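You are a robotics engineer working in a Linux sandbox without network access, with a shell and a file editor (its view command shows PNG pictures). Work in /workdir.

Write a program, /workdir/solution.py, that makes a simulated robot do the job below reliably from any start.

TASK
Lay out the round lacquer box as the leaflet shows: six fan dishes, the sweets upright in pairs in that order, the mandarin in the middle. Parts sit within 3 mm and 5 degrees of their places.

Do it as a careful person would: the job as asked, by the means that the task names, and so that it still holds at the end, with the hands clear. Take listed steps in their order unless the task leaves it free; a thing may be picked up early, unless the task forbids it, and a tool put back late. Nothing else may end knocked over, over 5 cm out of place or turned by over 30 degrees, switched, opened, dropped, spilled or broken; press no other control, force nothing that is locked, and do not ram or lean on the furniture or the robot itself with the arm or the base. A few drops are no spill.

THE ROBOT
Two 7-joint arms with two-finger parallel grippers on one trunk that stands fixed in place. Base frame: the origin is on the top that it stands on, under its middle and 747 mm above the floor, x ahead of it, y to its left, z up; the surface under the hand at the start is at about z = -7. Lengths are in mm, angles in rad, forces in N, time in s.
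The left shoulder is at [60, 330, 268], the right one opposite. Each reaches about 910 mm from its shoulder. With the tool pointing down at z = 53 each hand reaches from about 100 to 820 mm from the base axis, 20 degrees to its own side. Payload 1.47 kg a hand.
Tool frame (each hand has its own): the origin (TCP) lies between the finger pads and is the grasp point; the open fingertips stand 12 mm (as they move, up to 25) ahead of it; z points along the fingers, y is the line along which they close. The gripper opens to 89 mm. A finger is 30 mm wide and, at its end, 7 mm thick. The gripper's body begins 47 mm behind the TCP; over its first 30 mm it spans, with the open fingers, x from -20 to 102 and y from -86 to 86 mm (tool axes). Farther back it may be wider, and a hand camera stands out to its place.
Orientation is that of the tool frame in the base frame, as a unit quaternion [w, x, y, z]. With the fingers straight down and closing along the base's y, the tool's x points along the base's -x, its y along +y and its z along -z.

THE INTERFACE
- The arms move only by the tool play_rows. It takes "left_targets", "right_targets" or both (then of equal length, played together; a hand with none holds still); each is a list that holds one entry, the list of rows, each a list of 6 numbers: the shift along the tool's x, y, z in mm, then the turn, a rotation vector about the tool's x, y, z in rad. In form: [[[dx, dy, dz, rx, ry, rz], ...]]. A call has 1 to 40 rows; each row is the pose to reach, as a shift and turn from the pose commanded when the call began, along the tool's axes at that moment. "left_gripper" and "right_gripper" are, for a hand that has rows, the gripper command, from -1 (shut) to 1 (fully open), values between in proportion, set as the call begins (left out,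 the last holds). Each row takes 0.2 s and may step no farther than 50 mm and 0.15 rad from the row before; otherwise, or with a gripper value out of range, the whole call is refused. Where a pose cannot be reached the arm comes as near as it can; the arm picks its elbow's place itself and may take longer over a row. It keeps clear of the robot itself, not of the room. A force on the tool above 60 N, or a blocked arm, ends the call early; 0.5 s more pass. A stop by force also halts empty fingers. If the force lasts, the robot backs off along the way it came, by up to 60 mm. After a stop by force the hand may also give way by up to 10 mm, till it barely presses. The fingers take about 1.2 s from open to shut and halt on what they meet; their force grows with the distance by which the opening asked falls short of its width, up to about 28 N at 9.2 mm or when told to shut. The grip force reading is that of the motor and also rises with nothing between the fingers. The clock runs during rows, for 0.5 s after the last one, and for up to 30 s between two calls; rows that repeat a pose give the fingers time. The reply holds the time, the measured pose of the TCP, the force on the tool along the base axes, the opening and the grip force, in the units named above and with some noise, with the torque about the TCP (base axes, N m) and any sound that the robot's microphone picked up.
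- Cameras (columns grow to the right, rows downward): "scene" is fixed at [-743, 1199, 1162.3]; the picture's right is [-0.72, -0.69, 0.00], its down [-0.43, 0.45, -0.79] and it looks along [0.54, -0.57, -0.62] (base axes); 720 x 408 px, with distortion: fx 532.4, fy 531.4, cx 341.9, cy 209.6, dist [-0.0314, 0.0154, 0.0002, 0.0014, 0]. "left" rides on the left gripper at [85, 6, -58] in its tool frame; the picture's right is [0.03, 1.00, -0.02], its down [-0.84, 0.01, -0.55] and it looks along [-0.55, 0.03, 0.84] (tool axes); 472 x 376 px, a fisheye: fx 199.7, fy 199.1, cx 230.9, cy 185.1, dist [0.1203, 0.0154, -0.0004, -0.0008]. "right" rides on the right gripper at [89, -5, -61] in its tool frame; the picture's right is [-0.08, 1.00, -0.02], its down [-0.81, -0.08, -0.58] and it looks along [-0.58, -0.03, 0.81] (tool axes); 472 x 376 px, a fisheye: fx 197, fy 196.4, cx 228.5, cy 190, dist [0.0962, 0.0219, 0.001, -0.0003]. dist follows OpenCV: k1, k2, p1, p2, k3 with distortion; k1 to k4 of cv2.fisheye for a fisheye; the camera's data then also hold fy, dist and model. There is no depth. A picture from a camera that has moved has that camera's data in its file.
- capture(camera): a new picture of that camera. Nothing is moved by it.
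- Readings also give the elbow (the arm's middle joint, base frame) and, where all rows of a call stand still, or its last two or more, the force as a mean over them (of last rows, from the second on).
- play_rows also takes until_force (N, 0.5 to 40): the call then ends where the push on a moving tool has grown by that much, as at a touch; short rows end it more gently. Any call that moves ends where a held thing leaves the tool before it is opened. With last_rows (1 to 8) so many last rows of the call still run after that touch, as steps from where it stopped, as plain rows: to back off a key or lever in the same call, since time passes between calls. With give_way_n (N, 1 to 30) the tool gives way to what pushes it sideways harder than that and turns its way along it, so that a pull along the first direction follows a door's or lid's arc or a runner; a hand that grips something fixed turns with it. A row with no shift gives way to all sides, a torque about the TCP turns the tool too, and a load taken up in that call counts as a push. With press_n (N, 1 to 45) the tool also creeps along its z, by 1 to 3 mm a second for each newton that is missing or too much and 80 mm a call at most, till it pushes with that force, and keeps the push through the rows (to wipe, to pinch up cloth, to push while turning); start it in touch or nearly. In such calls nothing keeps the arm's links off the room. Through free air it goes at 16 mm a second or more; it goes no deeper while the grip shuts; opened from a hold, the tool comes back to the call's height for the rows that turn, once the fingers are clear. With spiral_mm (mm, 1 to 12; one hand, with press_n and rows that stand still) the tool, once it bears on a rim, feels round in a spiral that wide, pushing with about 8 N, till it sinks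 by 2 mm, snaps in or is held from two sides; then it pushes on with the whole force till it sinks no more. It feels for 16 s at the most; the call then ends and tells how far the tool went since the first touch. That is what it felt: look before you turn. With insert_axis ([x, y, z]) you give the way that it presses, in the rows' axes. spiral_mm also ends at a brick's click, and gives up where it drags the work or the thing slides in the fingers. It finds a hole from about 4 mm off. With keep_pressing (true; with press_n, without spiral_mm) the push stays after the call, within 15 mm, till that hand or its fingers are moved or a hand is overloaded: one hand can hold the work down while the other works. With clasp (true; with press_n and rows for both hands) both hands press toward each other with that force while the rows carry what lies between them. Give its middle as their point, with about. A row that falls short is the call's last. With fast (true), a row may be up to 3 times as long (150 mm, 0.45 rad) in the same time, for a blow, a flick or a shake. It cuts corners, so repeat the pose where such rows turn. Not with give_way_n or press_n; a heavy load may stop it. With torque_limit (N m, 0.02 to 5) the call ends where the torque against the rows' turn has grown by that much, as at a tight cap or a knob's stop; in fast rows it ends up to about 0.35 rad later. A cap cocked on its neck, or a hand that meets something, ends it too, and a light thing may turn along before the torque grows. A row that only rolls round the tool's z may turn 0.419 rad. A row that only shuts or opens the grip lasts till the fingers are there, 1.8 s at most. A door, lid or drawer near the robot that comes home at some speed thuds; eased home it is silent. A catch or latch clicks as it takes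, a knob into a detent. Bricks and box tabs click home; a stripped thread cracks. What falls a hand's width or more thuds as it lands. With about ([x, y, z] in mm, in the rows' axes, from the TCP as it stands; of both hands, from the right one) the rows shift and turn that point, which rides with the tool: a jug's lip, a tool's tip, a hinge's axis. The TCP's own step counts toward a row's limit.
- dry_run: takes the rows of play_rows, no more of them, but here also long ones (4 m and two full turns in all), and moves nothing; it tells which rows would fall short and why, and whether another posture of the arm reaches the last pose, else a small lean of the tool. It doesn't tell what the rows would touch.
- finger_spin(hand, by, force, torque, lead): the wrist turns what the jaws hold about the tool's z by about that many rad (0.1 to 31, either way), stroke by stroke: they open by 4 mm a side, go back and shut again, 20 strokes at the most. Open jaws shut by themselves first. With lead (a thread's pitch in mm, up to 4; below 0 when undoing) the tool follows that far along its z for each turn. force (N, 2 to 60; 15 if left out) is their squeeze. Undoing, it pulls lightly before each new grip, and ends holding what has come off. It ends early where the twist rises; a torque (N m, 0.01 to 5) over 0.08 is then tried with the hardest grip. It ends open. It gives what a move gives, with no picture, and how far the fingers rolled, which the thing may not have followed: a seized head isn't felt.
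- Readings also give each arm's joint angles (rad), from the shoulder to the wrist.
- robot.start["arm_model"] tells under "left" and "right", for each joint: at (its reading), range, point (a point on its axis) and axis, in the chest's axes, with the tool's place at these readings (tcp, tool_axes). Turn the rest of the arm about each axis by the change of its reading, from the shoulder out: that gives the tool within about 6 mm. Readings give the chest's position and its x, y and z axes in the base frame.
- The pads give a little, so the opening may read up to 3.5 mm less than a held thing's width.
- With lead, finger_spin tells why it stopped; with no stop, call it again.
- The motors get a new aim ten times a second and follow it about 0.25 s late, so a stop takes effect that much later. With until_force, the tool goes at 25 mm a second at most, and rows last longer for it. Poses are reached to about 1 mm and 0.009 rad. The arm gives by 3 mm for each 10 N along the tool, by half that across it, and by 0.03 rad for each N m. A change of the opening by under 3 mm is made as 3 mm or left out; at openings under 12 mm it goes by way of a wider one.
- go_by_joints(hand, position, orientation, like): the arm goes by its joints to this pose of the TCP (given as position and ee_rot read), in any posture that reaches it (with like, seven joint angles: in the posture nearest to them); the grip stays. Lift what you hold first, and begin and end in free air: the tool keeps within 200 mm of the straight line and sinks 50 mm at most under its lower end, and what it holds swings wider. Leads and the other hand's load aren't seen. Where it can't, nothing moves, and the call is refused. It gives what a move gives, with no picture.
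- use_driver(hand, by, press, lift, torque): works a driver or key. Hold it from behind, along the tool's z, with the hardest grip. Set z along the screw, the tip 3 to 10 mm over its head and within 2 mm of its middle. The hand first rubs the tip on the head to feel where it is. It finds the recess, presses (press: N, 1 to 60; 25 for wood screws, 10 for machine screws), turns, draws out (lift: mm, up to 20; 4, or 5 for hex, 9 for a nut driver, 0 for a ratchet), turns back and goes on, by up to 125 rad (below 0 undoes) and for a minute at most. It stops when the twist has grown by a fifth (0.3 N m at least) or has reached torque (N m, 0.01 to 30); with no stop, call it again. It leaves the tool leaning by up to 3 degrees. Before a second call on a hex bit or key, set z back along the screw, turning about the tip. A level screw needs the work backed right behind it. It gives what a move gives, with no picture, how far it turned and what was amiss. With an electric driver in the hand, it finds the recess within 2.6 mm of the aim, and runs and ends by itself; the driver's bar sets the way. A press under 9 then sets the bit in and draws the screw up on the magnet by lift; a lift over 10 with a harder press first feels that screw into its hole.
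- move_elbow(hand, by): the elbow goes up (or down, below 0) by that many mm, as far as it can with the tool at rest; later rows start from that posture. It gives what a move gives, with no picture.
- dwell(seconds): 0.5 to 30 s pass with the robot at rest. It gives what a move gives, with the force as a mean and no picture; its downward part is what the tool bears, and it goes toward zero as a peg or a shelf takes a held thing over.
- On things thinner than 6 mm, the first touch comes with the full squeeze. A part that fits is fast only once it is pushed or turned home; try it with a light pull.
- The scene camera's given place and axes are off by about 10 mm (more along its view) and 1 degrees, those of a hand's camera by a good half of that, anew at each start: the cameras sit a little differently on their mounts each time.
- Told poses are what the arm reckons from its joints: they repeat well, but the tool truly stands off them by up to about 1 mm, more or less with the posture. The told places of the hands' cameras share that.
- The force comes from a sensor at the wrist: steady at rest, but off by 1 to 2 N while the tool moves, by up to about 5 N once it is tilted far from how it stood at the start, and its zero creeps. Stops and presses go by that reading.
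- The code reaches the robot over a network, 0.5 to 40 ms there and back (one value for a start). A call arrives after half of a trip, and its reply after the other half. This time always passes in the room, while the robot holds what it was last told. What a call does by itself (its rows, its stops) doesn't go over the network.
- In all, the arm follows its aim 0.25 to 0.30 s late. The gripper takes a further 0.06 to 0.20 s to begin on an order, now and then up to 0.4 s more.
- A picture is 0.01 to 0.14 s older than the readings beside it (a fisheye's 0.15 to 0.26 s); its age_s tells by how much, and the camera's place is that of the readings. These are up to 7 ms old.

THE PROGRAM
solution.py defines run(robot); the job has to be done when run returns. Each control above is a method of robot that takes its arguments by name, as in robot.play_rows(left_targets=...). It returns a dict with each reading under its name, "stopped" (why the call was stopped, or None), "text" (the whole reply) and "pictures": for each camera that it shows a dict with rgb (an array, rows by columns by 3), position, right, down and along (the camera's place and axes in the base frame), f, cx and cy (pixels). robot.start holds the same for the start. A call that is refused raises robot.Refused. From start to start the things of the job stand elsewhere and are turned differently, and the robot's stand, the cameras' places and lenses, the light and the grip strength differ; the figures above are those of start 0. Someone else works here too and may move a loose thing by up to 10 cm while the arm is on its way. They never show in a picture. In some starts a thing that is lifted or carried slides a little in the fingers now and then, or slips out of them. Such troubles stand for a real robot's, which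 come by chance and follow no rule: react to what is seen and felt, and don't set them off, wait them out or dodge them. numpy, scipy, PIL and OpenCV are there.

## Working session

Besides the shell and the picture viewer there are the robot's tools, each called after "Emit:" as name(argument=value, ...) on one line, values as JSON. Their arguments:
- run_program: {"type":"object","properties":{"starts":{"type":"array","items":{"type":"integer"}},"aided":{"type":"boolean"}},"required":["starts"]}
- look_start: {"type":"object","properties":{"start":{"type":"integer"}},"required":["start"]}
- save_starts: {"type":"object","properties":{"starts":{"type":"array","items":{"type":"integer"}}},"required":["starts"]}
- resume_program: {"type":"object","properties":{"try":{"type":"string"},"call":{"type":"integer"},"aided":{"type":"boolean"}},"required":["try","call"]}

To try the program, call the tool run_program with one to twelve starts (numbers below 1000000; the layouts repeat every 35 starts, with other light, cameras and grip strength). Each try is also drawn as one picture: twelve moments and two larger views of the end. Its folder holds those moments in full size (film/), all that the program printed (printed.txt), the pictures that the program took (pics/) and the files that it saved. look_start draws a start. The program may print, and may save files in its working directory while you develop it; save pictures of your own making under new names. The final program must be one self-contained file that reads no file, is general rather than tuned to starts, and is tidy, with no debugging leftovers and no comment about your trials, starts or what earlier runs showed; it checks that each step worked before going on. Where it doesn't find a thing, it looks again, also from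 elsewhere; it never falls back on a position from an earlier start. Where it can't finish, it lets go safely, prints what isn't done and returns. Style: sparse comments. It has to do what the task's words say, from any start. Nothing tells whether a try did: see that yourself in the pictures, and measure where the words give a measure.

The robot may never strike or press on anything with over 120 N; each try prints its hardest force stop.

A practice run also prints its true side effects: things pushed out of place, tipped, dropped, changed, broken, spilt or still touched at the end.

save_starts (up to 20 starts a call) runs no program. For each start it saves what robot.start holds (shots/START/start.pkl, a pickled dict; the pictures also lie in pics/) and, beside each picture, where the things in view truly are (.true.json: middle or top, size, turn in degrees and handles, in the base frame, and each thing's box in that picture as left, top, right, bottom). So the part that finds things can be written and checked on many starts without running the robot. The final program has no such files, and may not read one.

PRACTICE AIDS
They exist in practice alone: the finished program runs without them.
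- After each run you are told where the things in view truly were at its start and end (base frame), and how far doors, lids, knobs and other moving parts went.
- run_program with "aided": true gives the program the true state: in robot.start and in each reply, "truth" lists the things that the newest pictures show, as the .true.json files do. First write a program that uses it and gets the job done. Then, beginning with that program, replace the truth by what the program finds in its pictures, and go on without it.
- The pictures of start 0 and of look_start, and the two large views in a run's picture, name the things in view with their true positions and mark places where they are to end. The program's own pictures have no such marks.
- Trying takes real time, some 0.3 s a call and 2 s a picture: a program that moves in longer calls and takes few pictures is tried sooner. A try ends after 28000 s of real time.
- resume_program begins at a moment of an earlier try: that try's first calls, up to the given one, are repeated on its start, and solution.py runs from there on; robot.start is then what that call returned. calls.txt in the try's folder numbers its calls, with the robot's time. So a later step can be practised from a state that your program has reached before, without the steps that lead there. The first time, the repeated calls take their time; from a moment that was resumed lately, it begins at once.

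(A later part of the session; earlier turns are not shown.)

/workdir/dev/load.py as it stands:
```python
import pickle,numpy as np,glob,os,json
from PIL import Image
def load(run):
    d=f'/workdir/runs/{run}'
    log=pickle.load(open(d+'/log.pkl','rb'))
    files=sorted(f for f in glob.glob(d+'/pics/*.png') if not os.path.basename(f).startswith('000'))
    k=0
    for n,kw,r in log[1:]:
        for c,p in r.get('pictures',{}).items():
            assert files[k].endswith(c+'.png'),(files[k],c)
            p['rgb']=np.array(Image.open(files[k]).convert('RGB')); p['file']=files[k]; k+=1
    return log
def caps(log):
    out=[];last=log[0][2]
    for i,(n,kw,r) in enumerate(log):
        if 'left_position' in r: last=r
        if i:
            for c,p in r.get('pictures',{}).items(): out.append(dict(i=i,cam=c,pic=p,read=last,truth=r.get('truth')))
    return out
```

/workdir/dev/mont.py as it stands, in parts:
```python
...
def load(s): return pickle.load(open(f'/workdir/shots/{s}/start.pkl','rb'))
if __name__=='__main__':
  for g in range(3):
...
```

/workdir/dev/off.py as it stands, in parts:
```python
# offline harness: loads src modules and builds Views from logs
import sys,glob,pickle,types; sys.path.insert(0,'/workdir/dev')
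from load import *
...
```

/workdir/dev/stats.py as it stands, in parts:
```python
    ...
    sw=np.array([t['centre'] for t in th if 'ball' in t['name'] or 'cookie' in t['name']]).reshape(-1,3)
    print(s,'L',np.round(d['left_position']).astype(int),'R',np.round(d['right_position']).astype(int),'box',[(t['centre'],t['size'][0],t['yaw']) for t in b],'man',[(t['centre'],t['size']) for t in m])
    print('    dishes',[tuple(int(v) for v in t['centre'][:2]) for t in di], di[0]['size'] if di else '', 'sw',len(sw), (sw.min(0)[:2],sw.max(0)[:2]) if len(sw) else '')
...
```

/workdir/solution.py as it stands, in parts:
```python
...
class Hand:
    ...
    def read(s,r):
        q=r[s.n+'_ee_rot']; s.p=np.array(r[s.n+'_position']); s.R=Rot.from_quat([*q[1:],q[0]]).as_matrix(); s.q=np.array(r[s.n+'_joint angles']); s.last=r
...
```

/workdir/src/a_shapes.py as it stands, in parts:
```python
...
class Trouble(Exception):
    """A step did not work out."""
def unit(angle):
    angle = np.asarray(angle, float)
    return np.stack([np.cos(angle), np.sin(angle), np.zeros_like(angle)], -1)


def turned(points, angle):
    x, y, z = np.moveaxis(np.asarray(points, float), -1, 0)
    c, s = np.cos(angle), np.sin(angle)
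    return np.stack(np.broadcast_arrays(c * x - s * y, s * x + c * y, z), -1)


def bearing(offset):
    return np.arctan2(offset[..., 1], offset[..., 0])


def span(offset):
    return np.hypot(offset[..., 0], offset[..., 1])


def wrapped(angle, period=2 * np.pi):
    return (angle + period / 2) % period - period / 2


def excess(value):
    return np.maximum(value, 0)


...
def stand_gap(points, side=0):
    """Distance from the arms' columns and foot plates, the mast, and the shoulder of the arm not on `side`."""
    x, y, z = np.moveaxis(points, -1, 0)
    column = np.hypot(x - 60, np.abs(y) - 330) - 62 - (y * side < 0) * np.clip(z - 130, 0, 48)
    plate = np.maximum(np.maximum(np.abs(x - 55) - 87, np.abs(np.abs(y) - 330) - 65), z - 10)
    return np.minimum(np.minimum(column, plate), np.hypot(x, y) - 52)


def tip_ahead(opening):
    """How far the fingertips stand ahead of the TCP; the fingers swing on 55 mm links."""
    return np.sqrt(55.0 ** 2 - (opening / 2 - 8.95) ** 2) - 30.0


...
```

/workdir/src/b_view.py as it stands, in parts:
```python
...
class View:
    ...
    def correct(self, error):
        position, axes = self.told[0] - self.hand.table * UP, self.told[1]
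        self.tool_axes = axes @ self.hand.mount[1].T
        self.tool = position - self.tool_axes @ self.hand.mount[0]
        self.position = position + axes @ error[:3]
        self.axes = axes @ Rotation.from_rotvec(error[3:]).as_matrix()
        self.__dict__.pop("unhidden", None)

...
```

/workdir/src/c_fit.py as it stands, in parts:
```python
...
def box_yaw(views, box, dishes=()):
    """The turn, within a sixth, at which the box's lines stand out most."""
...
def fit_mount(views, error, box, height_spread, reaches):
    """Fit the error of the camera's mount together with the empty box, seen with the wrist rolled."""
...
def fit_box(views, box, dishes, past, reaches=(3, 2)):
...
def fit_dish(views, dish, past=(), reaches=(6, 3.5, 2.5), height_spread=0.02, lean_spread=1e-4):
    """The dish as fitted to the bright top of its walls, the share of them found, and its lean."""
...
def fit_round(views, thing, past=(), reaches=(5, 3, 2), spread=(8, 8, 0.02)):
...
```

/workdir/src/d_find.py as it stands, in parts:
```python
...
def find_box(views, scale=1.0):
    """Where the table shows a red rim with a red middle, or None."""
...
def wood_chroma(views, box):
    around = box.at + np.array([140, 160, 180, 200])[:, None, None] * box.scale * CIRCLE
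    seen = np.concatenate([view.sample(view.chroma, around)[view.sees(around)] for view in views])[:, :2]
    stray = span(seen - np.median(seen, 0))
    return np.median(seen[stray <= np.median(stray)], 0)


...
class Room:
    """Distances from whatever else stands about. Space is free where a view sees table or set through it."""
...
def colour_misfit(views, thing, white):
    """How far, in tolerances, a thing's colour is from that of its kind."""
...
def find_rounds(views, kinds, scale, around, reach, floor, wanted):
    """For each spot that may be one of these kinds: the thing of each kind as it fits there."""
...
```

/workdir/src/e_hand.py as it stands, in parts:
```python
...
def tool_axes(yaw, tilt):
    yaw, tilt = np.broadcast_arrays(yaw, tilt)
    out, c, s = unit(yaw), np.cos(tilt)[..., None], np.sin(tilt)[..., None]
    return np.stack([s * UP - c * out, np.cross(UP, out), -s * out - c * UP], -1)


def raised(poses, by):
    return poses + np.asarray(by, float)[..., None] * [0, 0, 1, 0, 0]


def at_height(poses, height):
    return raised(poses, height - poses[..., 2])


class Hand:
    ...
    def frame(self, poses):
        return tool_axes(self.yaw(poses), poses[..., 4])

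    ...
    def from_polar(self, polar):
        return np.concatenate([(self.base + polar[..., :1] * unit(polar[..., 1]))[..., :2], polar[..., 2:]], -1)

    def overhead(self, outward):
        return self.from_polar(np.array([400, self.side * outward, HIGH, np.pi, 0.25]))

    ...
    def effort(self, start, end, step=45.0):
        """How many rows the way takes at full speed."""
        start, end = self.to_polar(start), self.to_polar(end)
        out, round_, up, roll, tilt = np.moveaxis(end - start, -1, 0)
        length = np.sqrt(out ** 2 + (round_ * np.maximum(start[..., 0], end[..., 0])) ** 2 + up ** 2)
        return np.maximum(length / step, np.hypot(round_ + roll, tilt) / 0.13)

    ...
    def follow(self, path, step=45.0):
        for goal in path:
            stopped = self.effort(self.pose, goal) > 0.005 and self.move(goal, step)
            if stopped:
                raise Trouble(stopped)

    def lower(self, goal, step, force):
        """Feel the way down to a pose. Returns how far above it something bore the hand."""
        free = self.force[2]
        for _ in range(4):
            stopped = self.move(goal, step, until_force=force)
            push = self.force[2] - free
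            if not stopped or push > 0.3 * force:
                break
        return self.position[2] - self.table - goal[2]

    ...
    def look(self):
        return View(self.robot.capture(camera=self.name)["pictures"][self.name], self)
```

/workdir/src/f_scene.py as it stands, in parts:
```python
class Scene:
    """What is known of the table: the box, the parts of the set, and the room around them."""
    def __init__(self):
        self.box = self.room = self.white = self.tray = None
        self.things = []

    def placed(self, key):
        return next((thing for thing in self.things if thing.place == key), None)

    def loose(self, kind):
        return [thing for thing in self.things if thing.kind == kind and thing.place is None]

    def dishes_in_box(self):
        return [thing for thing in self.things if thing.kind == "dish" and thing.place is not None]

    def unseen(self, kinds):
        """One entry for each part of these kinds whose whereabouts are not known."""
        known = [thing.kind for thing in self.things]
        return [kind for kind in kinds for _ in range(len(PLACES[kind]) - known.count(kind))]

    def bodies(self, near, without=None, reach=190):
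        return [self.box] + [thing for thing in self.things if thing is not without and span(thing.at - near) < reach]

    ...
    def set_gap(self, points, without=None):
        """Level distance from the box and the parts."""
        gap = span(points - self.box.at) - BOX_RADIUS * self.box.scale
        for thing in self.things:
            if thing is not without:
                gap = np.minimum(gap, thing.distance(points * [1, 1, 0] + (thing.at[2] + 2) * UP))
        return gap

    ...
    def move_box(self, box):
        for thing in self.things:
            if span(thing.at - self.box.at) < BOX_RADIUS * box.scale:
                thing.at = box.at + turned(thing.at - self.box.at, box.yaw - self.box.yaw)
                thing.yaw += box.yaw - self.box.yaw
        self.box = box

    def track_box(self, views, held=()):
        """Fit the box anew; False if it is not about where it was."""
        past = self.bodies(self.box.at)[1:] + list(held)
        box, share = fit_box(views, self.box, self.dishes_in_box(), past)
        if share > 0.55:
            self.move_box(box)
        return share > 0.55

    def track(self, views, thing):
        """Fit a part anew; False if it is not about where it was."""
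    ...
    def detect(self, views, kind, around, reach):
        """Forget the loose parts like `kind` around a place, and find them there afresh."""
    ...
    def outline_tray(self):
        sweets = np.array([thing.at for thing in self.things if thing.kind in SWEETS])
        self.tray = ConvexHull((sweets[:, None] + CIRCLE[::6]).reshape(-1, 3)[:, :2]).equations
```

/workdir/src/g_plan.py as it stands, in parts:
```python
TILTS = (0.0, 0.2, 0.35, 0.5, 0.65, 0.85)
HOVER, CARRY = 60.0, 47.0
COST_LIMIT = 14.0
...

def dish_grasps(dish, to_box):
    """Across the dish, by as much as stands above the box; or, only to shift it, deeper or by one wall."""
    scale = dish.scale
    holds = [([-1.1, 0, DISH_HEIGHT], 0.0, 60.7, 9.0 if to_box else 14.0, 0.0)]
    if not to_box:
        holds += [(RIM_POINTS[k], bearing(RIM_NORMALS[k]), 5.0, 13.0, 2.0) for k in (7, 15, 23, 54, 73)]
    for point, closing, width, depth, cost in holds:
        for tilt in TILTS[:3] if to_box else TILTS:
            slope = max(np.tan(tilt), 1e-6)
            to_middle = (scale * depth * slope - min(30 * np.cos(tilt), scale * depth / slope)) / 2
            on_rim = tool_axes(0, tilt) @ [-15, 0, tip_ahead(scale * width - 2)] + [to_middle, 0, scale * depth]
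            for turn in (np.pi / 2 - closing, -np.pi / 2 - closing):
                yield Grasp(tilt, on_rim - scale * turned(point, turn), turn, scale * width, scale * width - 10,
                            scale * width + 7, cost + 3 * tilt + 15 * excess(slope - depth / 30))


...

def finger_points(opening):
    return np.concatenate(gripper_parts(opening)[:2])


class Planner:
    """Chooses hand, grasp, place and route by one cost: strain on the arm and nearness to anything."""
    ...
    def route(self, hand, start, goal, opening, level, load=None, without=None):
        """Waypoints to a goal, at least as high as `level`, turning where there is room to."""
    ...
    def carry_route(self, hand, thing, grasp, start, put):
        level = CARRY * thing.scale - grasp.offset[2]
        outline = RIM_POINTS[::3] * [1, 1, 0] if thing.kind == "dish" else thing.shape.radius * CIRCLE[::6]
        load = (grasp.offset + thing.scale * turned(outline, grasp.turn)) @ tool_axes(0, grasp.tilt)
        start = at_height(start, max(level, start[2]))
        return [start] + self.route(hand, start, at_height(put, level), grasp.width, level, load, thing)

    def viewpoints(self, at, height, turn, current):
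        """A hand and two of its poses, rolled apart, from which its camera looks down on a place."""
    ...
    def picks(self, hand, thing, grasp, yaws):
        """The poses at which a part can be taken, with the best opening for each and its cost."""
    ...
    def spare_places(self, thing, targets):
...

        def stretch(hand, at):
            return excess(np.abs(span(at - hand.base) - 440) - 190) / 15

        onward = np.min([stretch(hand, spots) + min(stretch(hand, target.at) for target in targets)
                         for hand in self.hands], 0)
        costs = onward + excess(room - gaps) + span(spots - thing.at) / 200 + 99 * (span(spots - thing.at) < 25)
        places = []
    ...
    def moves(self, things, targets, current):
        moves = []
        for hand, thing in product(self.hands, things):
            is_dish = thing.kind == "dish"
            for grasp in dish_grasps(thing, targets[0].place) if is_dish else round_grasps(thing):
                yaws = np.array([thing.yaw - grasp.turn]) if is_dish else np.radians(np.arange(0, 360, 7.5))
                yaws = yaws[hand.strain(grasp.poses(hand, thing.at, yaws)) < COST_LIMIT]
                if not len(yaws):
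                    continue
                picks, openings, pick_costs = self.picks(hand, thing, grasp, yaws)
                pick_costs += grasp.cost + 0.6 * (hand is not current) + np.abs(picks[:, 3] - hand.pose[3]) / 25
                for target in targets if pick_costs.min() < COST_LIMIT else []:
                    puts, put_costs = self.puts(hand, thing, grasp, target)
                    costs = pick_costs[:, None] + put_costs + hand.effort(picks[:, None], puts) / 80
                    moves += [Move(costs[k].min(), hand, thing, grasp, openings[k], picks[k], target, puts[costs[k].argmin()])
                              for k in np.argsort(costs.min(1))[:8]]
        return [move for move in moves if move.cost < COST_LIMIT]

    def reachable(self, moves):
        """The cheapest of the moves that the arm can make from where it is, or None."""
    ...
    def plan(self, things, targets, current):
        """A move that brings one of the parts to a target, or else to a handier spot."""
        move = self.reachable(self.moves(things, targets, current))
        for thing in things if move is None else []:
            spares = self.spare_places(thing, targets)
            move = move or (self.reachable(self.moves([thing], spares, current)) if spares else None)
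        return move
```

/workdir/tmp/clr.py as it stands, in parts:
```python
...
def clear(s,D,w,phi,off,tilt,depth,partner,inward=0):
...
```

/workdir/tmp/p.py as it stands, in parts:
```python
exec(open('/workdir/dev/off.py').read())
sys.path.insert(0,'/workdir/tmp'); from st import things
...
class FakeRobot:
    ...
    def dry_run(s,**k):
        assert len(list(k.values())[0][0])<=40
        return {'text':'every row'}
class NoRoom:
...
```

```bash
cd /workdir && python - <<'EOF'
p='/workdir/src/g_plan.py'; s=open(p).read()
a=s.index('def dish_grasps'); b=s.index('            slope = max')
s=s[:a]+'''def dish_grasps(dish, to_box):
    """Across the dish, or else by one wall; on the way to the box, only by what will stand above it."""
    scale, deep = dish.scale, 9.0 if to_box else 13.0
    holds = [([-1.1, 0, DISH_HEIGHT], 0.0, 60.7, deep, 0.0)]
    holds += [(RIM_POINTS[k], bearing(RIM_NORMALS[k]), 5.0, depth, 3.5 if to_box else 2.0)
              for k, depth in ((7, deep), (15, deep), (23, deep), (54, 12.0), (73, 12.0))]
    for point, closing, width, depth, cost in holds:
        for tilt in TILTS:
'''+s[b:]
s=s.replace('''        move = self.reachable(self.moves(things, targets, current))
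''','''        awkward = [min(stretch(hand, target.at) for hand in self.hands) for target in targets]
        if max(awkward) > 3:
            targets = [targets[np.argmax(awkward)]]
        move = self.reachable(self.moves(things, targets, current))
''')
s=s.replace('''        def stretch(hand, at):
            return excess(np.abs(span(at - hand.base) - 440) - 190) / 15

''','')
s=s.replace('''def finger_points(opening):''','''def stretch(hand, at):
    """How far a place is outside the ring in which a hand can take any roll."""
    return excess(np.abs(span(at - hand.base) - 440) - 190) / 15


def finger_points(opening):''')
s=s.replace("0.6 * (hand is not current) + np.abs(picks","0.3 * (hand is not current) + np.abs(picks")
s=s.replace('''                if not len(yaws):
''','''                if not len(yaws) or grasp.cost > COST_LIMIT:
''')
open(p,'w').write(s)
EOF
cat > src/h_job.py <<'EOF'


ATTEMPTS = 10


class Job:
    def __init__(self, robot):
        self.robot = robot
        self.hands = [Hand(robot, "right"), Hand(robot, "left")]
        self.scene = Scene()
        self.planner = Planner(self.scene, self.hands)
        self.hand = self.hands[0]
        self.holding = None
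        self.last_seen = {}

    def use(self, hand):
        if hand is not self.hand:
            self.go(self.hand.rest)
        self.hand = hand

    def go(self, goal):
        hand = self.hand
        hand.follow(self.planner.route(hand, hand.pose, goal, hand.opening, min(goal[2], 90)))

    def open_to(self, opening):
        if abs(opening - self.hand.opening) > 2:
            self.hand.open_to(opening)

    # Finding things

    def survey(self, turn=0.0):
        """Pictures of the whole table from high up. Both hands start and end high up."""
        views = []
        for hand in self.hands:
            for outward in (-0.85 + turn, 0.1 + turn, 1.1):
                hand.follow([hand.overhead(outward)])
                views.append(hand.look())
        return views

    def inspect(self, at, height, turn=0.0):
        hand, poses = self.planner.viewpoints(at, height, turn, self.hand)
        self.use(hand)
        views = []
        for pose in poses:
            self.go(pose)
            views.append(hand.look())
        return views

    def calibrate(self, hand):
        """Find how the hand's camera sits by looking at the box all round, and the table's height by touch."""
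        self.use(hand)
        box, views = self.scene.box, []
        radius, azimuth = span(box.at - hand.base), bearing(box.at - hand.base)
        for height, roll, tilt in ((180, 2.8, 0.25), (100, 0.8, 0), (100, 2.3, 0), (100, 3.9, 0), (100, 5.5, 0), (170, 4.6, 0.3)):
            self.go(hand.from_polar(np.array([np.clip(radius, 280, 640), azimuth, height, roll, tilt])))
            views.append(hand.look())
        for scale in (1.0, 1.06, 0.94):
            at = find_box(views, scale)
            error, box, _ = fit_mount(views, np.zeros(6), Box(box.at if at is None else at, -np.pi / 2, scale), 6, (18, 12, 8, 4))
            box.yaw = box_yaw(views, box)
            error, box, share = fit_mount(views, error, box, 6, (3, 2))
            if share > 0.65:
                break
        else:
            raise Trouble("the box could not be measured")
        hand.mount_error, table = error, self.feel_table(box) if radius < 680 else self.hands[0].table
        hand.table, box.at[2] = table, 0.0
        hand.mount_error, self.scene.box, _ = fit_mount(views, error, box, 0.02, (3, 2, 2))
        self.scene.box.yaw = wrapped(self.scene.box.yaw + np.pi / 2, SIXTH) - np.pi / 2

    def feel_table(self, box):
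        """The table's height in the base frame, from a light touch on the floor of the box."""
        hand, opening = self.hand, 24.0
        out = unit(bearing(box.at - hand.base))
        spot = box.at + out * np.clip(215 - span(box.at - hand.base), 0, 14)
        reach = BOX_FLOOR * box.scale + tip_ahead(opening)
        touch = np.r_[spot + reach * UP, np.pi, 0]
        self.go(raised(touch, 70))
        self.open_to(opening)
        hand.follow([raised(touch, 22)])
        free = hand.force[2]
        above = hand.lower(raised(touch, 4), 3.0, 3.0)
        above = above if above > 2 else hand.lower(raised(touch, -6), 0.6, 2.5)
        table = hand.position[2] - reach
        hand.follow([raised(touch, 70)])
        if abs(table - hand.table - box.at[2]) > 4.5:
            raise Trouble("the box was not felt where it was seen")
        return table

    def prepare(self):
        scene = self.scene
        for attempt in range(4):
            for hand in self.hands:
                hand.follow([at_height(hand.pose, HIGH), hand.rest])
            views = self.survey(0.1 * attempt)
            at = find_box(views)
            if at is None:
                continue
            scene.box = Box(at, -np.pi / 2, 1.0)
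            for hand in self.hands:
                hand.wood = wood_chroma([view for view in views if view.hand is hand], scene.box)
            scene.room = Room(views, scene.covered)
            try:
                for hand in self.hands:
                    self.calibrate(hand)
                break
            except Trouble as trouble:
                print(f"Looking again: {trouble}")
        else:
            raise Trouble("the box was not found")
        for view in views:
            view.correct(view.hand.mount_error)
        for kind in ("dish", "mandarin"):
            scene.detect(views, kind, scene.box.at, 700)
        self.find_tray(views)
        scene.room = Room(views, scene.covered)

    def find_tray(self, views):
        """Look closely where small round things crowd most."""
        scene = self.scene
        found = find_rounds(views, SWEETS[:3], scene.box.scale, scene.box.at, 500, lambda at: TRAY_FLOOR,
                            lambda points: np.minimum(scene.set_gap(points), stand_gap(points + 20 * UP)) > 20)
        spots = np.array([fits[0].at for fits in found[:16]])
        if len(spots):
            near = span(spots[:, None] - spots) < 170
            crowd = spots[near[near.sum(1).argmax()]]
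            middle = (crowd.min(0) + crowd.max(0)) / 2
            scene.detect(self.inspect(middle, 240), SWEETS[0], middle, 210)
            if len(scene.unseen(SWEETS)) < 6:
                scene.outline_tray()

    def search(self, kind, attempt):
        """Look for a part where it was last seen, then over the whole table."""
        scene = self.scene
        if kind in self.last_seen:
            at = self.last_seen.pop(kind)
            scene.detect(self.inspect(at, 220 + 15 * attempt, attempt), kind, at, 170)
        if not scene.loose(kind):
            self.go(self.hand.rest)
            views = self.survey(0.1 * (attempt % 4))
            if kind in SWEETS:
                self.find_tray(views)
            if not scene.loose(kind):
                scene.detect(views, kind, scene.box.at, 550 if kind in SWEETS else 750)

    def refind_box(self):
        scene, at = self.scene, self.scene.box.at
        for attempt in range(3):
            views = self.inspect(at, 230, attempt)
            if self.locate_box(views):
                return
        raise Trouble("the box was lost from sight")

    def locate_box(self, views, held=()):
        """Fit the box, also if it has been moved; its cells keep their numbers."""
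        scene = self.scene
        if scene.track_box(views, held):
            return True
        at, before = find_box(views, scene.box.scale), scene.box
        if at is not None:
            scene.move_box(replace(before, at=at))
            scene.move_box(fit_box(views, scene.box, scene.dishes_in_box(), held, (10, 6, 4))[0])
            scene.move_box(replace(scene.box, yaw=box_yaw(views, scene.box, scene.dishes_in_box())))
            if scene.track_box(views, held):
                return True
            scene.move_box(before)
        return False

    # Moving things

    def take(self, move):
        """Look at the part, grip it and lift it. False if the move has to be planned anew."""
        scene, hand, thing, grasp = self.scene, move.hand, move.thing, move.grasp
        self.use(hand)
        self.go(raised(move.pick, HOVER))
        self.open_to(move.opening)
        views, was = [hand.look()], replace(thing)
        if not scene.track(views, thing):
            self.lose(thing)
            raise Trouble(f"the {thing.kind} is not where it was")
        for other in scene.bodies(thing.at, thing, 75)[1:]:
            scene.track(views, other)
        yaws = np.array([hand.yaw(move.pick) + thing.yaw - was.yaw])
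        (pick,), (opening,), (cost,) = self.planner.picks(hand, thing, grasp, yaws)
        if span(thing.at - was.at) > 8 or cost > move.cost + 2:
            return False
        hand.follow([raised(pick, 30)])
        self.open_to(opening)
        if hand.lower(pick, 2.5, 3.0) > 2:
            self.planner.failed.append((hand, pick, 5.0))
            raise Trouble(f"the fingers met something beside the {thing.kind}")
        self.holding = thing
        hand.open_to(grasp.tight)
        if thing.kind == "dish" and not -4.5 < hand.opening - grasp.width < 3:
            self.planner.failed.append((hand, pick, 3.0))
            raise Trouble("the dish is not squarely in the fingers")
        return True

    def lose(self, thing, at=None):
        self.scene.things.remove(thing)
        self.last_seen[thing.kind] = thing.at if at is None else at

    def in_hand(self, view, thing, grasp):
        """The part as it now sits between the fingers, or None if it is not there."""
        yaw = bearing(view.tool_axes[:, 1]) - np.pi / 2
        expected = grasp.held(thing, view.tool, yaw)
        if thing.kind == "dish":
            held, share, _ = fit_dish([view], expected, height_spread=1.0, lean_spread=0.03)
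        else:
            held, share = fit_round([view], expected)
            held.at = expected.at + unit(yaw) * (unit(yaw) @ (held.at - expected.at))
            share *= colour_misfit([view], held, self.scene.white) < 6
        return held if share > 0.45 else None

    def regrasped(self, grasp, view, held, trust=1.0):
        yaw = bearing(view.tool_axes[:, 1]) - np.pi / 2
        offset = turned(held.at - view.tool, -yaw)
        return replace(grasp, offset=grasp.offset + trust * (offset - grasp.offset), turn=held.yaw - yaw)

    def carry(self, move):
        """Bring the part over its target. Returns the grasp and the pose to set it down at, as they now are."""
        scene, planner, hand, thing = self.scene, self.planner, move.hand, move.thing
        grasp, target, put = move.grasp, move.target, move.put
        for _ in range(5):
            stopped = None
            for goal in planner.carry_route(hand, thing, grasp, hand.pose, put):
                stopped = stopped or (hand.effort(hand.pose, goal) > 0.005 and hand.move(goal, 30.0))
            view = hand.look()
            held = self.in_hand(view, thing, grasp)
            if held is None:
                self.lose(thing, view.tool)
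                raise Trouble(f"the {thing.kind} is not in the fingers")
            grasp = self.regrasped(grasp, view, held, 1.0 if thing.kind == "dish" else 0.5)
            if stopped:
                continue
            was = target
            if target.place is not None:
                if not self.locate_box([view], [held]):
                    raise Trouble("the box is not where it was")
                target = scene.target(target.place)
            puts, costs = planner.puts(hand, thing, grasp, target)
            before, put = put, puts[np.argmin(costs + np.abs(puts[:, 3] - put[3]))]
            if costs.min() > COST_LIMIT + 5:
                break
            if span(target.at - was.at) < 8 and abs(put[3] - before[3]) < 0.3:
                return grasp, target, put
        raise Trouble(f"the {thing.kind} could not be brought to its place")

    def seat_dish(self, put, target):
        """Lower a dish into its cell, trying a little aside where it catches on an edge."""
        hand = self.hand
        for aside in ([0, 0], [0, 1.1], [0, -1.1], [1.3, 0], [-1.3, 0], [1.3, 1.1], [-1.3, -1.1], [1.3, -1.1], [-1.3, 1.1]):
            goal = put + np.r_[turned(np.r_[aside, 0], target.yaw), 0, 0]
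            hand.follow([raised(goal, 16)], 15.0)
            if hand.lower(raised(goal, -1.5), 1.5, 3.0) < 4.5:
                return
        raise Trouble("the dish does not go into its cell")

    def stand_round(self, thing, grasp, put):
        """Stand a sweet or the mandarin on its floor, and shift it if it has slid in the fingers."""
        hand = self.hand
        foot = grasp.held(thing, put[:3], hand.yaw(put)).at
        hand.follow([raised(put, 24)], 15.0)
        for _ in range(3):
            above = hand.lower(raised(put, -0.4), 2.0, 3.0)
            view = hand.look()
            held = self.in_hand(view, thing, grasp)
            if held is None or above < 2.5 and span(held.at - foot) < 0.9:
                break
            grasp = self.regrasped(grasp, view, held)
            put = grasp.poses(hand, foot, hand.yaw(put))
            hand.follow([raised(hand.pose, 2), raised(put, above + 2)], 5.0)
        if above > 6:
            raise Trouble(f"something is in the way of the {thing.kind}")
        return grasp

    def set_down(self, move):
        hand, thing = move.hand, move.thing
        grasp, target, put = self.carry(move)
        if thing.kind == "dish":
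            self.seat_dish(put, target)
        else:
            grasp = self.stand_round(thing, grasp, put)
        hand.open_to(grasp.loose)
        self.holding, left = None, grasp.held(thing, hand.pose[:3], hand.yaw(hand.pose))
        thing.at, thing.yaw, thing.place = np.r_[left.at[:2], target.at[2]], left.yaw, target.place
        hand.follow([raised(hand.pose, 14)], 4.0)
        hand.follow([raised(put, HOVER)])
        if thing.place is not None:
            self.open_to(FULLY_OPEN if thing.kind == "dish" else grasp.width + 14)
            self.check([hand.look()], [thing])

    def check(self, views, things):
        self.scene.track_box(views)
        for thing in things:
            if not self.scene.track(views, thing):
                self.lose(thing)

    def miss(self, key):
        """How far the part at a place is off, in mm; a dish's turn counts 3 mm to 5 degrees."""
        thing, target = self.scene.placed(key), self.scene.target(key)
        if thing is None:
            return np.inf
        turn = np.degrees(abs(wrapped(thing.yaw - target.yaw))) if thing.kind == "dish" else 0
        return max(span(thing.at - target.at), 0.6 * turn)

    def let_go(self):
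        """Set down whatever is held, and draw the hand up."""
        hand, thing = self.hand, self.holding
        if thing in self.scene.things:
            hand.lower(at_height(hand.pose, 28), 2.5, 3.0)
            self.lose(thing, hand.pose[:3])
        if thing:
            hand.open_to(hand.opening + 10)
        self.holding = None
        hand.move(at_height(hand.pose, max(hand.pose[2], 100)), 15.0)

    def fill(self, kind, count, tolerance=2.3):
        """Work until so many places of this kind hold their part."""
        scene = self.scene
        for attempt in range(ATTEMPTS):
            wrong = [key for key in PLACES[kind] if self.miss(key) > min(tolerance + 0.2 * attempt, 2.9)]
            if len(PLACES[kind]) - len(wrong) >= count:
                return
            try:
                askew = [scene.placed(key) for key in wrong if scene.placed(key)][:1]
                if not askew and not scene.loose(kind):
                    self.search(kind, attempt)
                things, keys = (askew, [askew[0].place]) if askew else (scene.loose(kind), wrong)
                move = self.planner.plan(things, [scene.target(key) for key in keys], self.hand)
                if move is None:
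                    self.straighten()
                elif self.take(move):
                    self.set_down(move)
            except (Trouble, self.robot.Refused) as trouble:
                print(f"Trying again: {trouble}")
                self.let_go()
        raise Trouble(f"a {kind} could not be placed")

    def straighten(self):
        self.go(self.hand.rest)
        for hand in self.hands:
            hand.straighten()

    def lay_out(self):
        self.prepare()
        for kind, keys in PLACES.items():
            for count in range(len(keys)):
                self.fill(kind, count + 1)
        self.check(self.inspect(self.scene.box.at, 190), list(self.scene.things))


def run(robot):
    job = Job(robot)
    try:
        job.lay_out()
    except (Trouble, robot.Refused) as trouble:
        print(f"Giving up: {trouble}")
        job.let_go()
    job.go(job.hand.rest)
EOF
cat > dev/rec.py <<'EOF'


# ---- development recorder (not part of the final program) ----
import pickle as _pickle, traceback as _tb, time as _time
np.set_printoptions(precision=1, suppress=True, linewidth=200)
_NOTES = []
class _Rec:
    def __init__(s, robot):
        s._r = robot; s.start = robot.start; s.Refused = robot.Refused; s.log = [('start', {}, robot.start)]; s.pics = 0; s.real = 0
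    def __getattr__(s, name):
        f = getattr(s._r, name)
        def call(**k):
            t = _time.time()
            try: r = f(**k)
            except s._r.Refused as e:
                s.log.append((name, k, {'refused': str(e)})); raise
            s.real += _time.time() - t
            s.pics += len(r.get('pictures', {})); s.log.append((name, k, r)); return r
        return call
def _note(*a): _NOTES.append(f'{len(_REC.log)-1}/p{_REC.pics} ' + ' '.join(f'{x:.2f}' if isinstance(x, float) else str(x) for x in a))
def _true(kind, at, hand):
    T = next((r['truth'] for n, k, r in _REC.log[::-1] if n == 'capture' and r.get('truth')), [])
    T = [t for t in T if kind.split()[0] in t['name'] and 'centre' in t]
    if not T: return None
    t = min(T, key=lambda t: span(np.array(t['centre']) - at)); p = np.r_[t['centre'][:2], t['foot_top_z'][0] - hand.table]; y = np.radians(t['yaw'])
    if kind == 'dish': y += np.pi / 2; p = p + 2.85 * t['size'][0] / 106.4 * unit(y)
    return p, y, t['tilt']
def _err(th, hand):
    kind = getattr(th, 'kind', 'lacquer'); t = _true(kind, th.at, hand)
    if t is None: return ''
    y = f' {np.degrees(wrapped(th.yaw - t[1], SIXTH if kind == "lacquer" else 2 * np.pi)):.1f}deg' if kind in ('dish', 'lacquer') else ''
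    return f'E{th.at - t[0]}{y}' + (f' TILT{t[2]}' if t[2] else '')
def _wrap(owner, name, after):
    f = owner[name] if isinstance(owner, dict) else getattr(owner, name)
    def g(*a, **k):
        r = f(*a, **k); after(r, *a, **k); return r
    owner.__setitem__(name, g) if isinstance(owner, dict) else setattr(owner, name, g)
_S = {}
_wrap(globals(), 'fit_outline', lambda r, *a, **k: _S.update(share=float(r[1])))
_wrap(globals(), 'fit_dish', lambda r, *a, **k: _S.update(col=float(np.degrees(r[2]))))
_wrap(globals(), 'colour_misfit', lambda r, *a, **k: _S.update(col=float(r)))
_wrap(globals(), 'fit_mount', lambda r, v, *a, **k: _note('mount', v[0].hand.name, r[0][:3], np.degrees(r[0][3:]), _err(r[1], v[0].hand), f's{r[1].scale:.4f}', float(r[2]), 'table', float(v[0].hand.table)))
_wrap(Scene, 'track', lambda r, s, v, t: _note(' track', t.kind[:5], bool(r), _S['share'], _S['col'], _err(t, v[0].hand)))
_wrap(Scene, 'track_box', lambda r, s, v, *a: _note(' box', bool(r), _S['share'], _err(s.box, v[0].hand)))
_wrap(Scene, 'detect', lambda r, s, v, kind, *a: _note('detect', kind, a, 'unseen', s.unseen(PLACES), [f'{t.kind[0]}{t.belief:.2f}{_err(t, v[0].hand) or t.at}' for t in s.things if t.place is None and (t.kind == kind or kind in SWEETS and t.kind in SWEETS)]))
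_wrap(Job, 'in_hand', lambda r, s, v, t, g: _note(' in_hand', _S['share'], _S['col'], r and (v.tool_axes.T @ (r.at - g.held(t, v.tool, bearing(v.tool_axes[:, 1]) - np.pi / 2).at)), r and _err(r, v.hand)))
_wrap(Hand, 'lower', lambda r, h, *a: _note(' lower', float(r), h.force, _REC.log[-1][2]['stopped'] and _REC.log[-1][2]['stopped'][:30]))
_wrap(Hand, 'move', lambda r, h, *a, **k: r and not k and _note(' STOP', r, h.force))
_wrap(Hand, 'out_of_reach', lambda r, h, p: r is not None and _note(' dry', r, _REC.log[-1][2]['text'][:150]))
_wrap(Hand, 'open_to', lambda r, h, o: _JOB[0].holding and _note(' grip', float(o), h.opening, _REC.log[-1][2][h.name + '_finger_force'], h.force))
_wrap(Planner, 'plan', lambda m, *a: _note('PLAN', *([m.thing.kind, m.hand.name, float(m.cost), m.pick, m.target.place, m.put, m.grasp.offset, float(m.opening - m.grasp.width), 'j3', m.hand.joints[2]] if m else [None])))
_wrap(Job, 'check', lambda r, s, v, T: _note(' MISS', [round(float(s.miss(t.place)), 1) for t in T if t.place is not None]))
_JOB = []
_wrap(Job, '__init__', lambda r, s, robot: _JOB.insert(0, s))
_print = print
def print(*a): _note('PRINT', *a); _print(*a)
_run = run
def run(robot):
    global _REC
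    _REC = rec = _Rec(robot); t = _time.time(); _NOTES.clear()
    try: _run(rec)
    except Exception:
        print(_tb.format_exc()[-900:])
    finally:
        _print(f'calls {len(rec.log)} pics {rec.pics} real {_time.time() - t:.0f} s, robot {rec.real:.0f} s')
        if not hasattr(robot, 'replaying'):
            for n, k, r in rec.log[1:]:
                for p in r.get('pictures', {}).values(): p['rgb'] = None
            _pickle.dump(rec.log, open('log.pkl', 'wb')); open('notes.txt', 'w').write('\n'.join(_NOTES) + '\n')
EOF
sed -i "s/if not hasattr(robot, 'replaying'):/if type(robot).__name__ != 'Replay':/" dev/rec.py
cat > mk <<'EOF'
#!/bin/bash
cd /workdir; if [ "$1" = final ]; then cat src/*.py > solution.py; else cat src/*.py dev/rec.py $1 > solution.py; fi; python -c "import solution" && wc -l solution.py
EOF
chmod +x mk; ./mk
```

```text
1579 solution.py
```

Emit:
run_program(starts=[0], aided=true)

```text
start 0: the program ran to its end; ended at 166 s after 88 calls; force stops 0; side effects: none; picture: runs/013_start0/film.png
truly, at the start (base frame, mm): round lacquer box middle [345.0, 169.0, 4.0], turned -86.0 degrees; fan dish middle [201.0, 371.0, 5.0], turned 47.0 degrees; fan dish middle [167.0, 509.0, 5.0], turned -104.0 degrees; fan dish middle [321.0, 399.0, 5.0], turned -73.0 degrees; fan dish middle [307.0, 550.0, 5.0], turned -100.0 degrees; fan dish middle [436.0, 427.0, 5.0], turned -96.0 degrees; fan dish middle [550.0, 570.0, 5.0], turned -18.0 degrees; sesame ball middle [300.0, -17.0, 12.0], turned -140.0 degrees; green tea ball middle [146.0, -31.0, 12.0], turned 80.0 degrees; green tea ball middle [192.0, -21.0, 12.0], turned -65.0 degrees; cocoa cookie middle [132.0, -139.0, 7.0], turned -103.0 degrees; cocoa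 cookie middle [251.0, -41.0, 7.0], turned 94.0 degrees; rose coconut ball middle [293.0, -165.0, 12.0], turned 4.0 degrees; rose coconut ball middle [325.0, -93.0, 12.0], turned -21.0 degrees; almond cookie middle [244.0, -151.0, 7.0], turned -132.0 degrees; almond cookie middle [220.0, -108.0, 7.0], turned -129.0 degrees
truly, at the end (base frame, mm): round lacquer box middle [345.0, 169.0, 4.0], turned -86.0 degrees; fan dish middle [201.0, 371.0, 5.0], turned 47.0 degrees; fan dish middle [167.0, 509.0, 5.0], turned -104.0 degrees; fan dish middle [321.0, 399.0, 5.0], turned -73.0 degrees; fan dish middle [307.0, 550.0, 5.0], turned -100.0 degrees; fan dish middle [436.0, 427.0, 5.0], turned -96.0 degrees; fan dish middle [550.0, 570.0, 5.0], turned -18.0 degrees; sesame ball middle [300.0, -17.0, 12.0], turned -140.0 degrees; green tea ball middle [146.0, -31.0, 12.0], turned 80.0 degrees; green tea ball middle [192.0, -21.0, 12.0], turned -65.0 degrees; cocoa cookie middle [132.0, -139.0, 7.0], turned -103.0 degrees; cocoa cookie middle [251.0, -41.0, 7.0], turned 94.0 degrees; rose coconut ball middle [293.0, -165.0, 12.0], turned 4.0 degrees; rose coconut ball middle [325.0, -93.0, 12.0], turned -21.0 degrees; almond cookie middle [244.0, -151.0, 7.0], turned -132.0 degrees; almond cookie middle [220.0, -108.0, 7.0], turned -129.0 degrees
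ews, kind, scene.box.at, 700)
    ~~~~~~~~~~~~^^^^^^^^^^^^^^^^^^^^^^^^^^^^^^^^
  File "solution.py", line 1546, in g
    r = f(*a, **k); after(r, *a, **k); return r
  File "solution.py", line 908, in detect
    self.things += name_rounds(views, found, self.white)
                   ~~~~~~~~~~~^^^^^^^^^^^^^^^^^^^^^^^^^^
  File "solution.py", line 644, in name_rounds
    costs = np.array([[colour_misfit(best_views(views, thing.at), thing, white) + 4 * (1 - thing.belief)
                       ~~~~~~~~~~~~~^^^^^^^^^^^^^^^^^^^^^^^^^^^^^^^^^^^^^^^^^^^
  File "solution.py", line 1546, in g
    r = f(*a, **k); after(r, *a, **k); return r
  File "solution.py", line 620, in colour_misfit
    reference = behind if span(behind[:2] - white) < 0.1 else np.r_[white, behind[2] + 0.15]
                               ~~~~~~~~~~~^~~~~~~
TypeError: unsupported operand type(s) for -: 'float' and 'NoneType'

calls 89 pics 18 real 84 s, robot 80 s
```

```bash
cd /workdir && cat runs/013_start0/notes.txt | head -30; wc -l src/*.py; python - <<'EOF'
import pickle
L=pickle.load(open('/workdir/runs/013_start0/log.pkl','rb'))
for i,(n,k,r) in enumerate(L):
    if 'until_force' in k:
        h='left' if 'left_targets' in k else 'right'
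        print(i,L[i-1][2][h+'_force'],r[h+'_position'],r[h+'_force'],r[h+'_width'],r['stopped'])
print(set(t['name'] for n,k,r in L for t in r.get('truth',[])))
EOF
```

```text
43/p12 mount right [ 0.2 -1.2 12.1] [ 0.1  0.1 -0.3] E[-0.2  0.   1.3] 0.4deg s1.0579 0.91 table -5.00
43/p12 mount right [ 0.1 -2.1 12.1] [-0.1  0.1 -0.2] E[-0.2 -0.   0.2] 0.4deg s1.0617 0.91 table -5.00
49/p12  lower 0.03 [-0.2  0.   0.2] None
52/p12  lower 6.63 [-0.4 -0.3  1.5] stopped in row 5 (right hand):
53/p12 mount right [ 0.1 -1.6 11.9] [-0.   0.1 -0.2] E[-0.2 -0.   0.8] 0.4deg s1.0603 0.91 table -6.21
77/p18 mount left [  1.   -1.2 -11.2] [ 0.  -0.1 -0.2] E[-0.4 -0.2  1.6] 0.3deg s1.0593 0.92 table -5.00
77/p18 mount left [  1.  -2. -11.] [-0.1 -0.1 -0.2] E[-0.4 -0.2  0.8] 0.3deg s1.0618 0.92 table -5.00
83/p18  lower -0.19 [-0.1  0.1  0.1] None
87/p18  lower 6.11 [ 0.  -0.1  0.3] stopped in row 4 (left hand): 
88/p18 mount left [  1.   -1.9 -11. ] [-0.1 -0.1 -0.2] E[-0.4 -0.2  0.9] 0.3deg s1.0615 0.92 table -6.11
88/p18 detect dish (array([344.6, 168.8,  -0. ]), 700) unseen ['sesame ball', 'sesame ball', 'green tea ball', 'green tea ball', 'cocoa cookie', 'cocoa cookie', 'rose coconut ball', 'rose coconut ball', 'almond cookie', 'almond cookie', 'taro swirl puff', 'taro swirl puff', 'mandarin'] ['d0.79E[ 0.  -0.4  0.8] 0.5deg', 'd0.76E[-1.2 -0.5  0.8] 0.9deg', 'd0.75E[ 1.1 -0.1  0.8] 0.2deg', 'd0.63E[1.2 0.2 0.8] -0.6deg', 'd0.61E[0.5 0.8 0.8] 0.0deg', 'd0.60E[ 0.8 -0.3  0.8] -0.2deg']
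88/p18 PRINT ews, kind, scene.box.at, 700)
    ~~~~~~~~~~~~^^^^^^^^^^^^^^^^^^^^^^^^^^^^^^^^
  File "solution.py", line 1546, in g
    r = f(*a, **k); after(r, *a, **k); return r
  File "solution.py", line 908, in detect
    self.things += name_rounds(views, found, self.white)
                   ~~~~~~~~~~~^^^^^^^^^^^^^^^^^^^^^^^^^^
  File "solution.py", line 644, in name_rounds
    costs = np.array([[colour_misfit(best_views(views, thing.at), thing, white) + 4 * (1 - thing.belief)
                       ~~~~~~~~~~~~~^^^^^^^^^^^^^^^^^^^^^^^^^^^^^^^^^^^^^^^^^^^
  File "solution.py", line 1546, in g
    r = f(*a, **k); after(r, *a, **k); return r
  File "solution.py", line 620, in colour_misfit
    reference = behind if span(behind[:2] - white) < 0.1 else np.r_[white, behind[2] + 0.15]
                               ~~~~~~~~~~~^~~~~~~
TypeError: unsupported operand type(s) for -: 'float' and 'NoneType'

  226 src/a_shapes.py
   78 src/b_view.py
  164 src/c_fit.py
  179 src/d_find.py
  151 src/e_hand.py
  114 src/f_scene.py
  238 src/g_plan.py
  360 src/h_job.py
 1510 total
49 [0.0, 0.0, 0.1] [344.6, 168.9, 30.6] [-0.2, 0.0, 0.2] 24.4 None
50 [-0.2, 0.0, 0.2] [344.7, 169.2, 27.2] [-0.2, 0.1, 0.2] 24.4 stopped in row 10 (right hand): the force on the tool changed by as much as was asked; the commanded pose now lies on the row's line, as far along as the tool got
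51 [-0.2, 0.1, 0.2] [344.6, 169.3, 27.2] [-0.1, 0.2, 0.3] 24.4 stopped in row 6 (right hand): the force on the tool changed by as much as was asked; the commanded pose now lies on the row's line, as far along as the tool got
52 [-0.1, 0.2, 0.3] [344.6, 169.4, 27.2] [-0.4, -0.3, 1.5] 24.4 stopped in row 5 (right hand): the force on the tool changed by as much as was asked; the commanded pose now lies on the row's line, as far along as the tool got
83 [0.0, 0.0, 0.1] [344.9, 168.2, 31.0] [-0.1, 0.1, 0.1] 24.1 None
84 [-0.1, 0.1, 0.1] [344.9, 168.2, 27.0] [-0.1, 0.1, 0.2] 24.1 stopped in row 10 (left hand): the force on the tool changed by as much as was asked; the commanded pose now lies on the row's line, as far along as the tool got
85 [-0.1, 0.1, 0.2] [345.1, 168.0, 27.0] [-0.2, 0.0, 0.3] 24.1 stopped in row 4 (left hand): the force on the tool changed by as much as was asked; the commanded pose now lies on the row's line, as far along as the tool got
86 [-0.2, 0.0, 0.3] [345.2, 167.9, 27.0] [-0.1, 0.0, 0.1] 24.1 stopped in row 4 (left hand): the force on the tool changed by as much as was asked; the commanded pose now lies on the row's line, as far along as the tool got
87 [-0.1, 0.0, 0.1] [344.7, 169.1, 27.3] [0.0, -0.1, 0.3] 24.1 stopped in row 4 (left hand): the force on the tool changed by as much as was asked; the commanded pose now lies on the row's line, as far along as the tool got
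{'cocoa cookie', 'green tea ball', 'almond cookie', 'rose coconut ball', 'round lacquer box', 'fan dish', 'sesame ball'}
```

```bash
cd /workdir && python - <<'EOF'
p='/workdir/src/e_hand.py'; s=open(p).read()
a=s.index('    def lower('); b=s.index('    def open_to')
s=s[:a]+'''    def lower(self, goal, step, force=3.0):
        """Feel the way straight down to a pose. Returns how far above it the hand was stopped twice."""
        touch = np.inf
        while self.move(goal, step, until_force=force):
            self.aim, self.aim_axes = np.r_[goal[:2], self.position[2]], self.frame(goal)
            if touch - self.position[2] < 1:
                break
            touch = self.position[2]
        return self.position[2] - self.table - goal[2]

'''+s[b:]
open(p,'w').write(s)
p='/workdir/src/h_job.py'; s=open(p).read()
s=s.replace("        free = hand.force[2]\n","").replace(", 3.0, 3.0)",", 3.0)").replace("0.6, 2.5)","0.6)").replace("2.5, 3.0)","2.5)").replace("1.5, 3.0)","1.5)").replace("2.0, 3.0)","2.0)")
s=s.replace('''        for kind in ("dish", "mandarin"):
            scene.detect(views, kind, scene.box.at, 700)
        self.find_tray(views)
''','''        scene.detect(views, "dish", scene.box.at, 700)
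        self.find_tray(views)
        scene.detect(views, "mandarin", scene.box.at, 700)
''')
open(p,'w').write(s)
p='/workdir/src/f_scene.py'; s=open(p).read()
s=s.replace('''        self.box = self.room = self.white = self.tray = None
''','''        self.box = self.room = self.tray = None
        self.white = np.array([-0.15, 0.2])
''')
open(p,'w').write(s)
p='/workdir/dev/rec.py'; s=open(p).read()
s=s.replace("'unseen', s.unseen(PLACES)","'unseen', ''.join(k[0] for k in s.unseen(PLACES))")
open(p,'w').write(s)
EOF
cat > dev/replay.py <<'EOF'
# exec this; replay(run, upto) runs the current sources against a recorded log and returns the Job
import sys,glob; sys.path.insert(0,'/workdir/dev')
exec(open('/workdir/dev/off.py').read())
exec(compile(open('/workdir/dev/rec.py').read(),'rec','exec'))
class End(BaseException): pass
class Replay:
    class Refused(Exception): pass
    def __init__(s,log,upto): s.log=log; s.start=log[0][2]; s.i=0; s.upto=upto or len(log)-1
    def __getattr__(s,name):
        def call(**k):
            # captures are matched in order; other calls take the next of their kind before the next capture
            j=s.i+1
            while j<=s.upto and s.log[j][0]!=name and (name=='capture' or s.log[j][0]!='capture'): j+=1
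            if j>s.upto: raise End()
            if s.log[j][0]!=name:
                if name=='dry_run': return {'text':'every row'}
                return dict(next(r for n,_,r in s.log[s.i::-1] if 'left_position' in r),stopped=None)
            s.i=j; r=s.log[j][2]
            if 'refused' in r: raise s.Refused(r['refused'])
            return r
        return call
VIEWS=[]
_wrap(Hand,'look',lambda r,h: VIEWS.append(r))
def replay(name,upto=None):
    VIEWS.clear()
    try: run(Replay(load(name),upto))
    except End: pass
    return _JOB[0]
if __name__=='__main__' and len(sys.argv)>1 and sys.argv[0].endswith('replay.py'):
    replay(sys.argv[1],int(sys.argv[2]) if len(sys.argv)>2 else None); _print('\n'.join(_NOTES))
EOF
./mk
```

```text
1579 solution.py
```

Emit:
run_program(starts=[0], aided=true)

```text
start 0: the program ran to its end; ended at 434 s after 252 calls; force stops 0; side effects: none; picture: runs/014_start0/film.png
truly, at the start (base frame, mm): round lacquer box middle [345.0, 169.0, 4.0], turned -86.0 degrees; fan dish middle [201.0, 371.0, 5.0], turned 47.0 degrees; fan dish middle [167.0, 509.0, 5.0], turned -104.0 degrees; fan dish middle [321.0, 399.0, 5.0], turned -73.0 degrees; fan dish middle [307.0, 550.0, 5.0], turned -100.0 degrees; fan dish middle [436.0, 427.0, 5.0], turned -96.0 degrees; fan dish middle [550.0, 570.0, 5.0], turned -18.0 degrees; sesame ball middle [300.0, -17.0, 12.0], turned -140.0 degrees; green tea ball middle [146.0, -31.0, 12.0], turned 80.0 degrees; green tea ball middle [192.0, -21.0, 12.0], turned -65.0 degrees; cocoa cookie middle [132.0, -139.0, 7.0], turned -103.0 degrees; cocoa cookie middle [251.0, -41.0, 7.0], turned 94.0 degrees; rose coconut ball middle [293.0, -165.0, 12.0], turned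 4.0 degrees; rose coconut ball middle [325.0, -93.0, 12.0], turned -21.0 degrees; almond cookie middle [244.0, -151.0, 7.0], turned -132.0 degrees; almond cookie middle [220.0, -108.0, 7.0], turned -129.0 degrees
truly, at the end (base frame, mm): round lacquer box middle [344.0, 170.0, 4.0], turned -86.0 degrees; fan dish middle [201.0, 371.0, 5.0], turned 47.0 degrees; fan dish middle [472.0, 74.0, 15.0], turned -129.0 degrees; fan dish middle [414.0, 218.0, 14.0], turned -55.0 degrees; fan dish middle [419.0, 133.0, 14.0], turned -117.0 degrees; fan dish middle [423.0, 127.0, 37.0], turned -115.0 degrees; fan dish middle [338.0, 253.0, 14.0], turned 3.0 degrees; sesame ball middle [300.0, -17.0, 12.0], turned -140.0 degrees; green tea ball middle [146.0, -31.0, 12.0], turned 80.0 degrees; green tea ball middle [192.0, -21.0, 12.0], turned -65.0 degrees; cocoa cookie middle [132.0, -139.0, 7.0], turned -103.0 degrees; cocoa cookie middle [251.0, -41.0, 7.0], turned 94.0 degrees; rose coconut ball middle [293.0, -165.0, 12.0], turned 4.0 degrees; rose coconut ball middle [325.0, -93.0, 12.0], turned -21.0 degrees; almond cookie middle [244.0, -151.0, 7.0], turned -132.0 degrees; almond cookie middle [220.0, -108.0, 7.0], turned -129.0 degrees
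Trying again: the dish does not go into its cell
Trying again: the arm fell short
Trying again: the arm fell short
ine 1499, in lay_out
    self.fill(kind, count + 1)
    ~~~~~~~~~^^^^^^^^^^^^^^^^^
  File "solution.py", line 1480, in fill
    move = self.planner.plan(things, [scene.target(key) for key in keys], self.hand)
  File "solution.py", line 1546, in g
    r = f(*a, **k); after(r, *a, **k); return r
  File "solution.py", line 1147, in plan
    move = self.reachable(self.moves(things, targets, current))
  File "solution.py", line 1129, in reachable
    move = min(moves, key=lambda m: m.cost + self.misgiving(m.hand, np.array([m.pick, m.put])).sum()
               if len(self.failed) > known else m.cost)
  File "solution.py", line 1129, in <lambda>
    move = min(moves, key=lambda m: m.cost + self.misgiving(m.hand, np.array([m.pick, m.put])).sum()
                                             ^^^^^^^^^^^^^^^^^^^^^^^^^^^^^^^^^^^^^^^^^^^^^^^^^^^^^
AttributeError: 'int' object has no attribute 'sum'

calls 253 pics 32 real 274 s, robot 261 s
```

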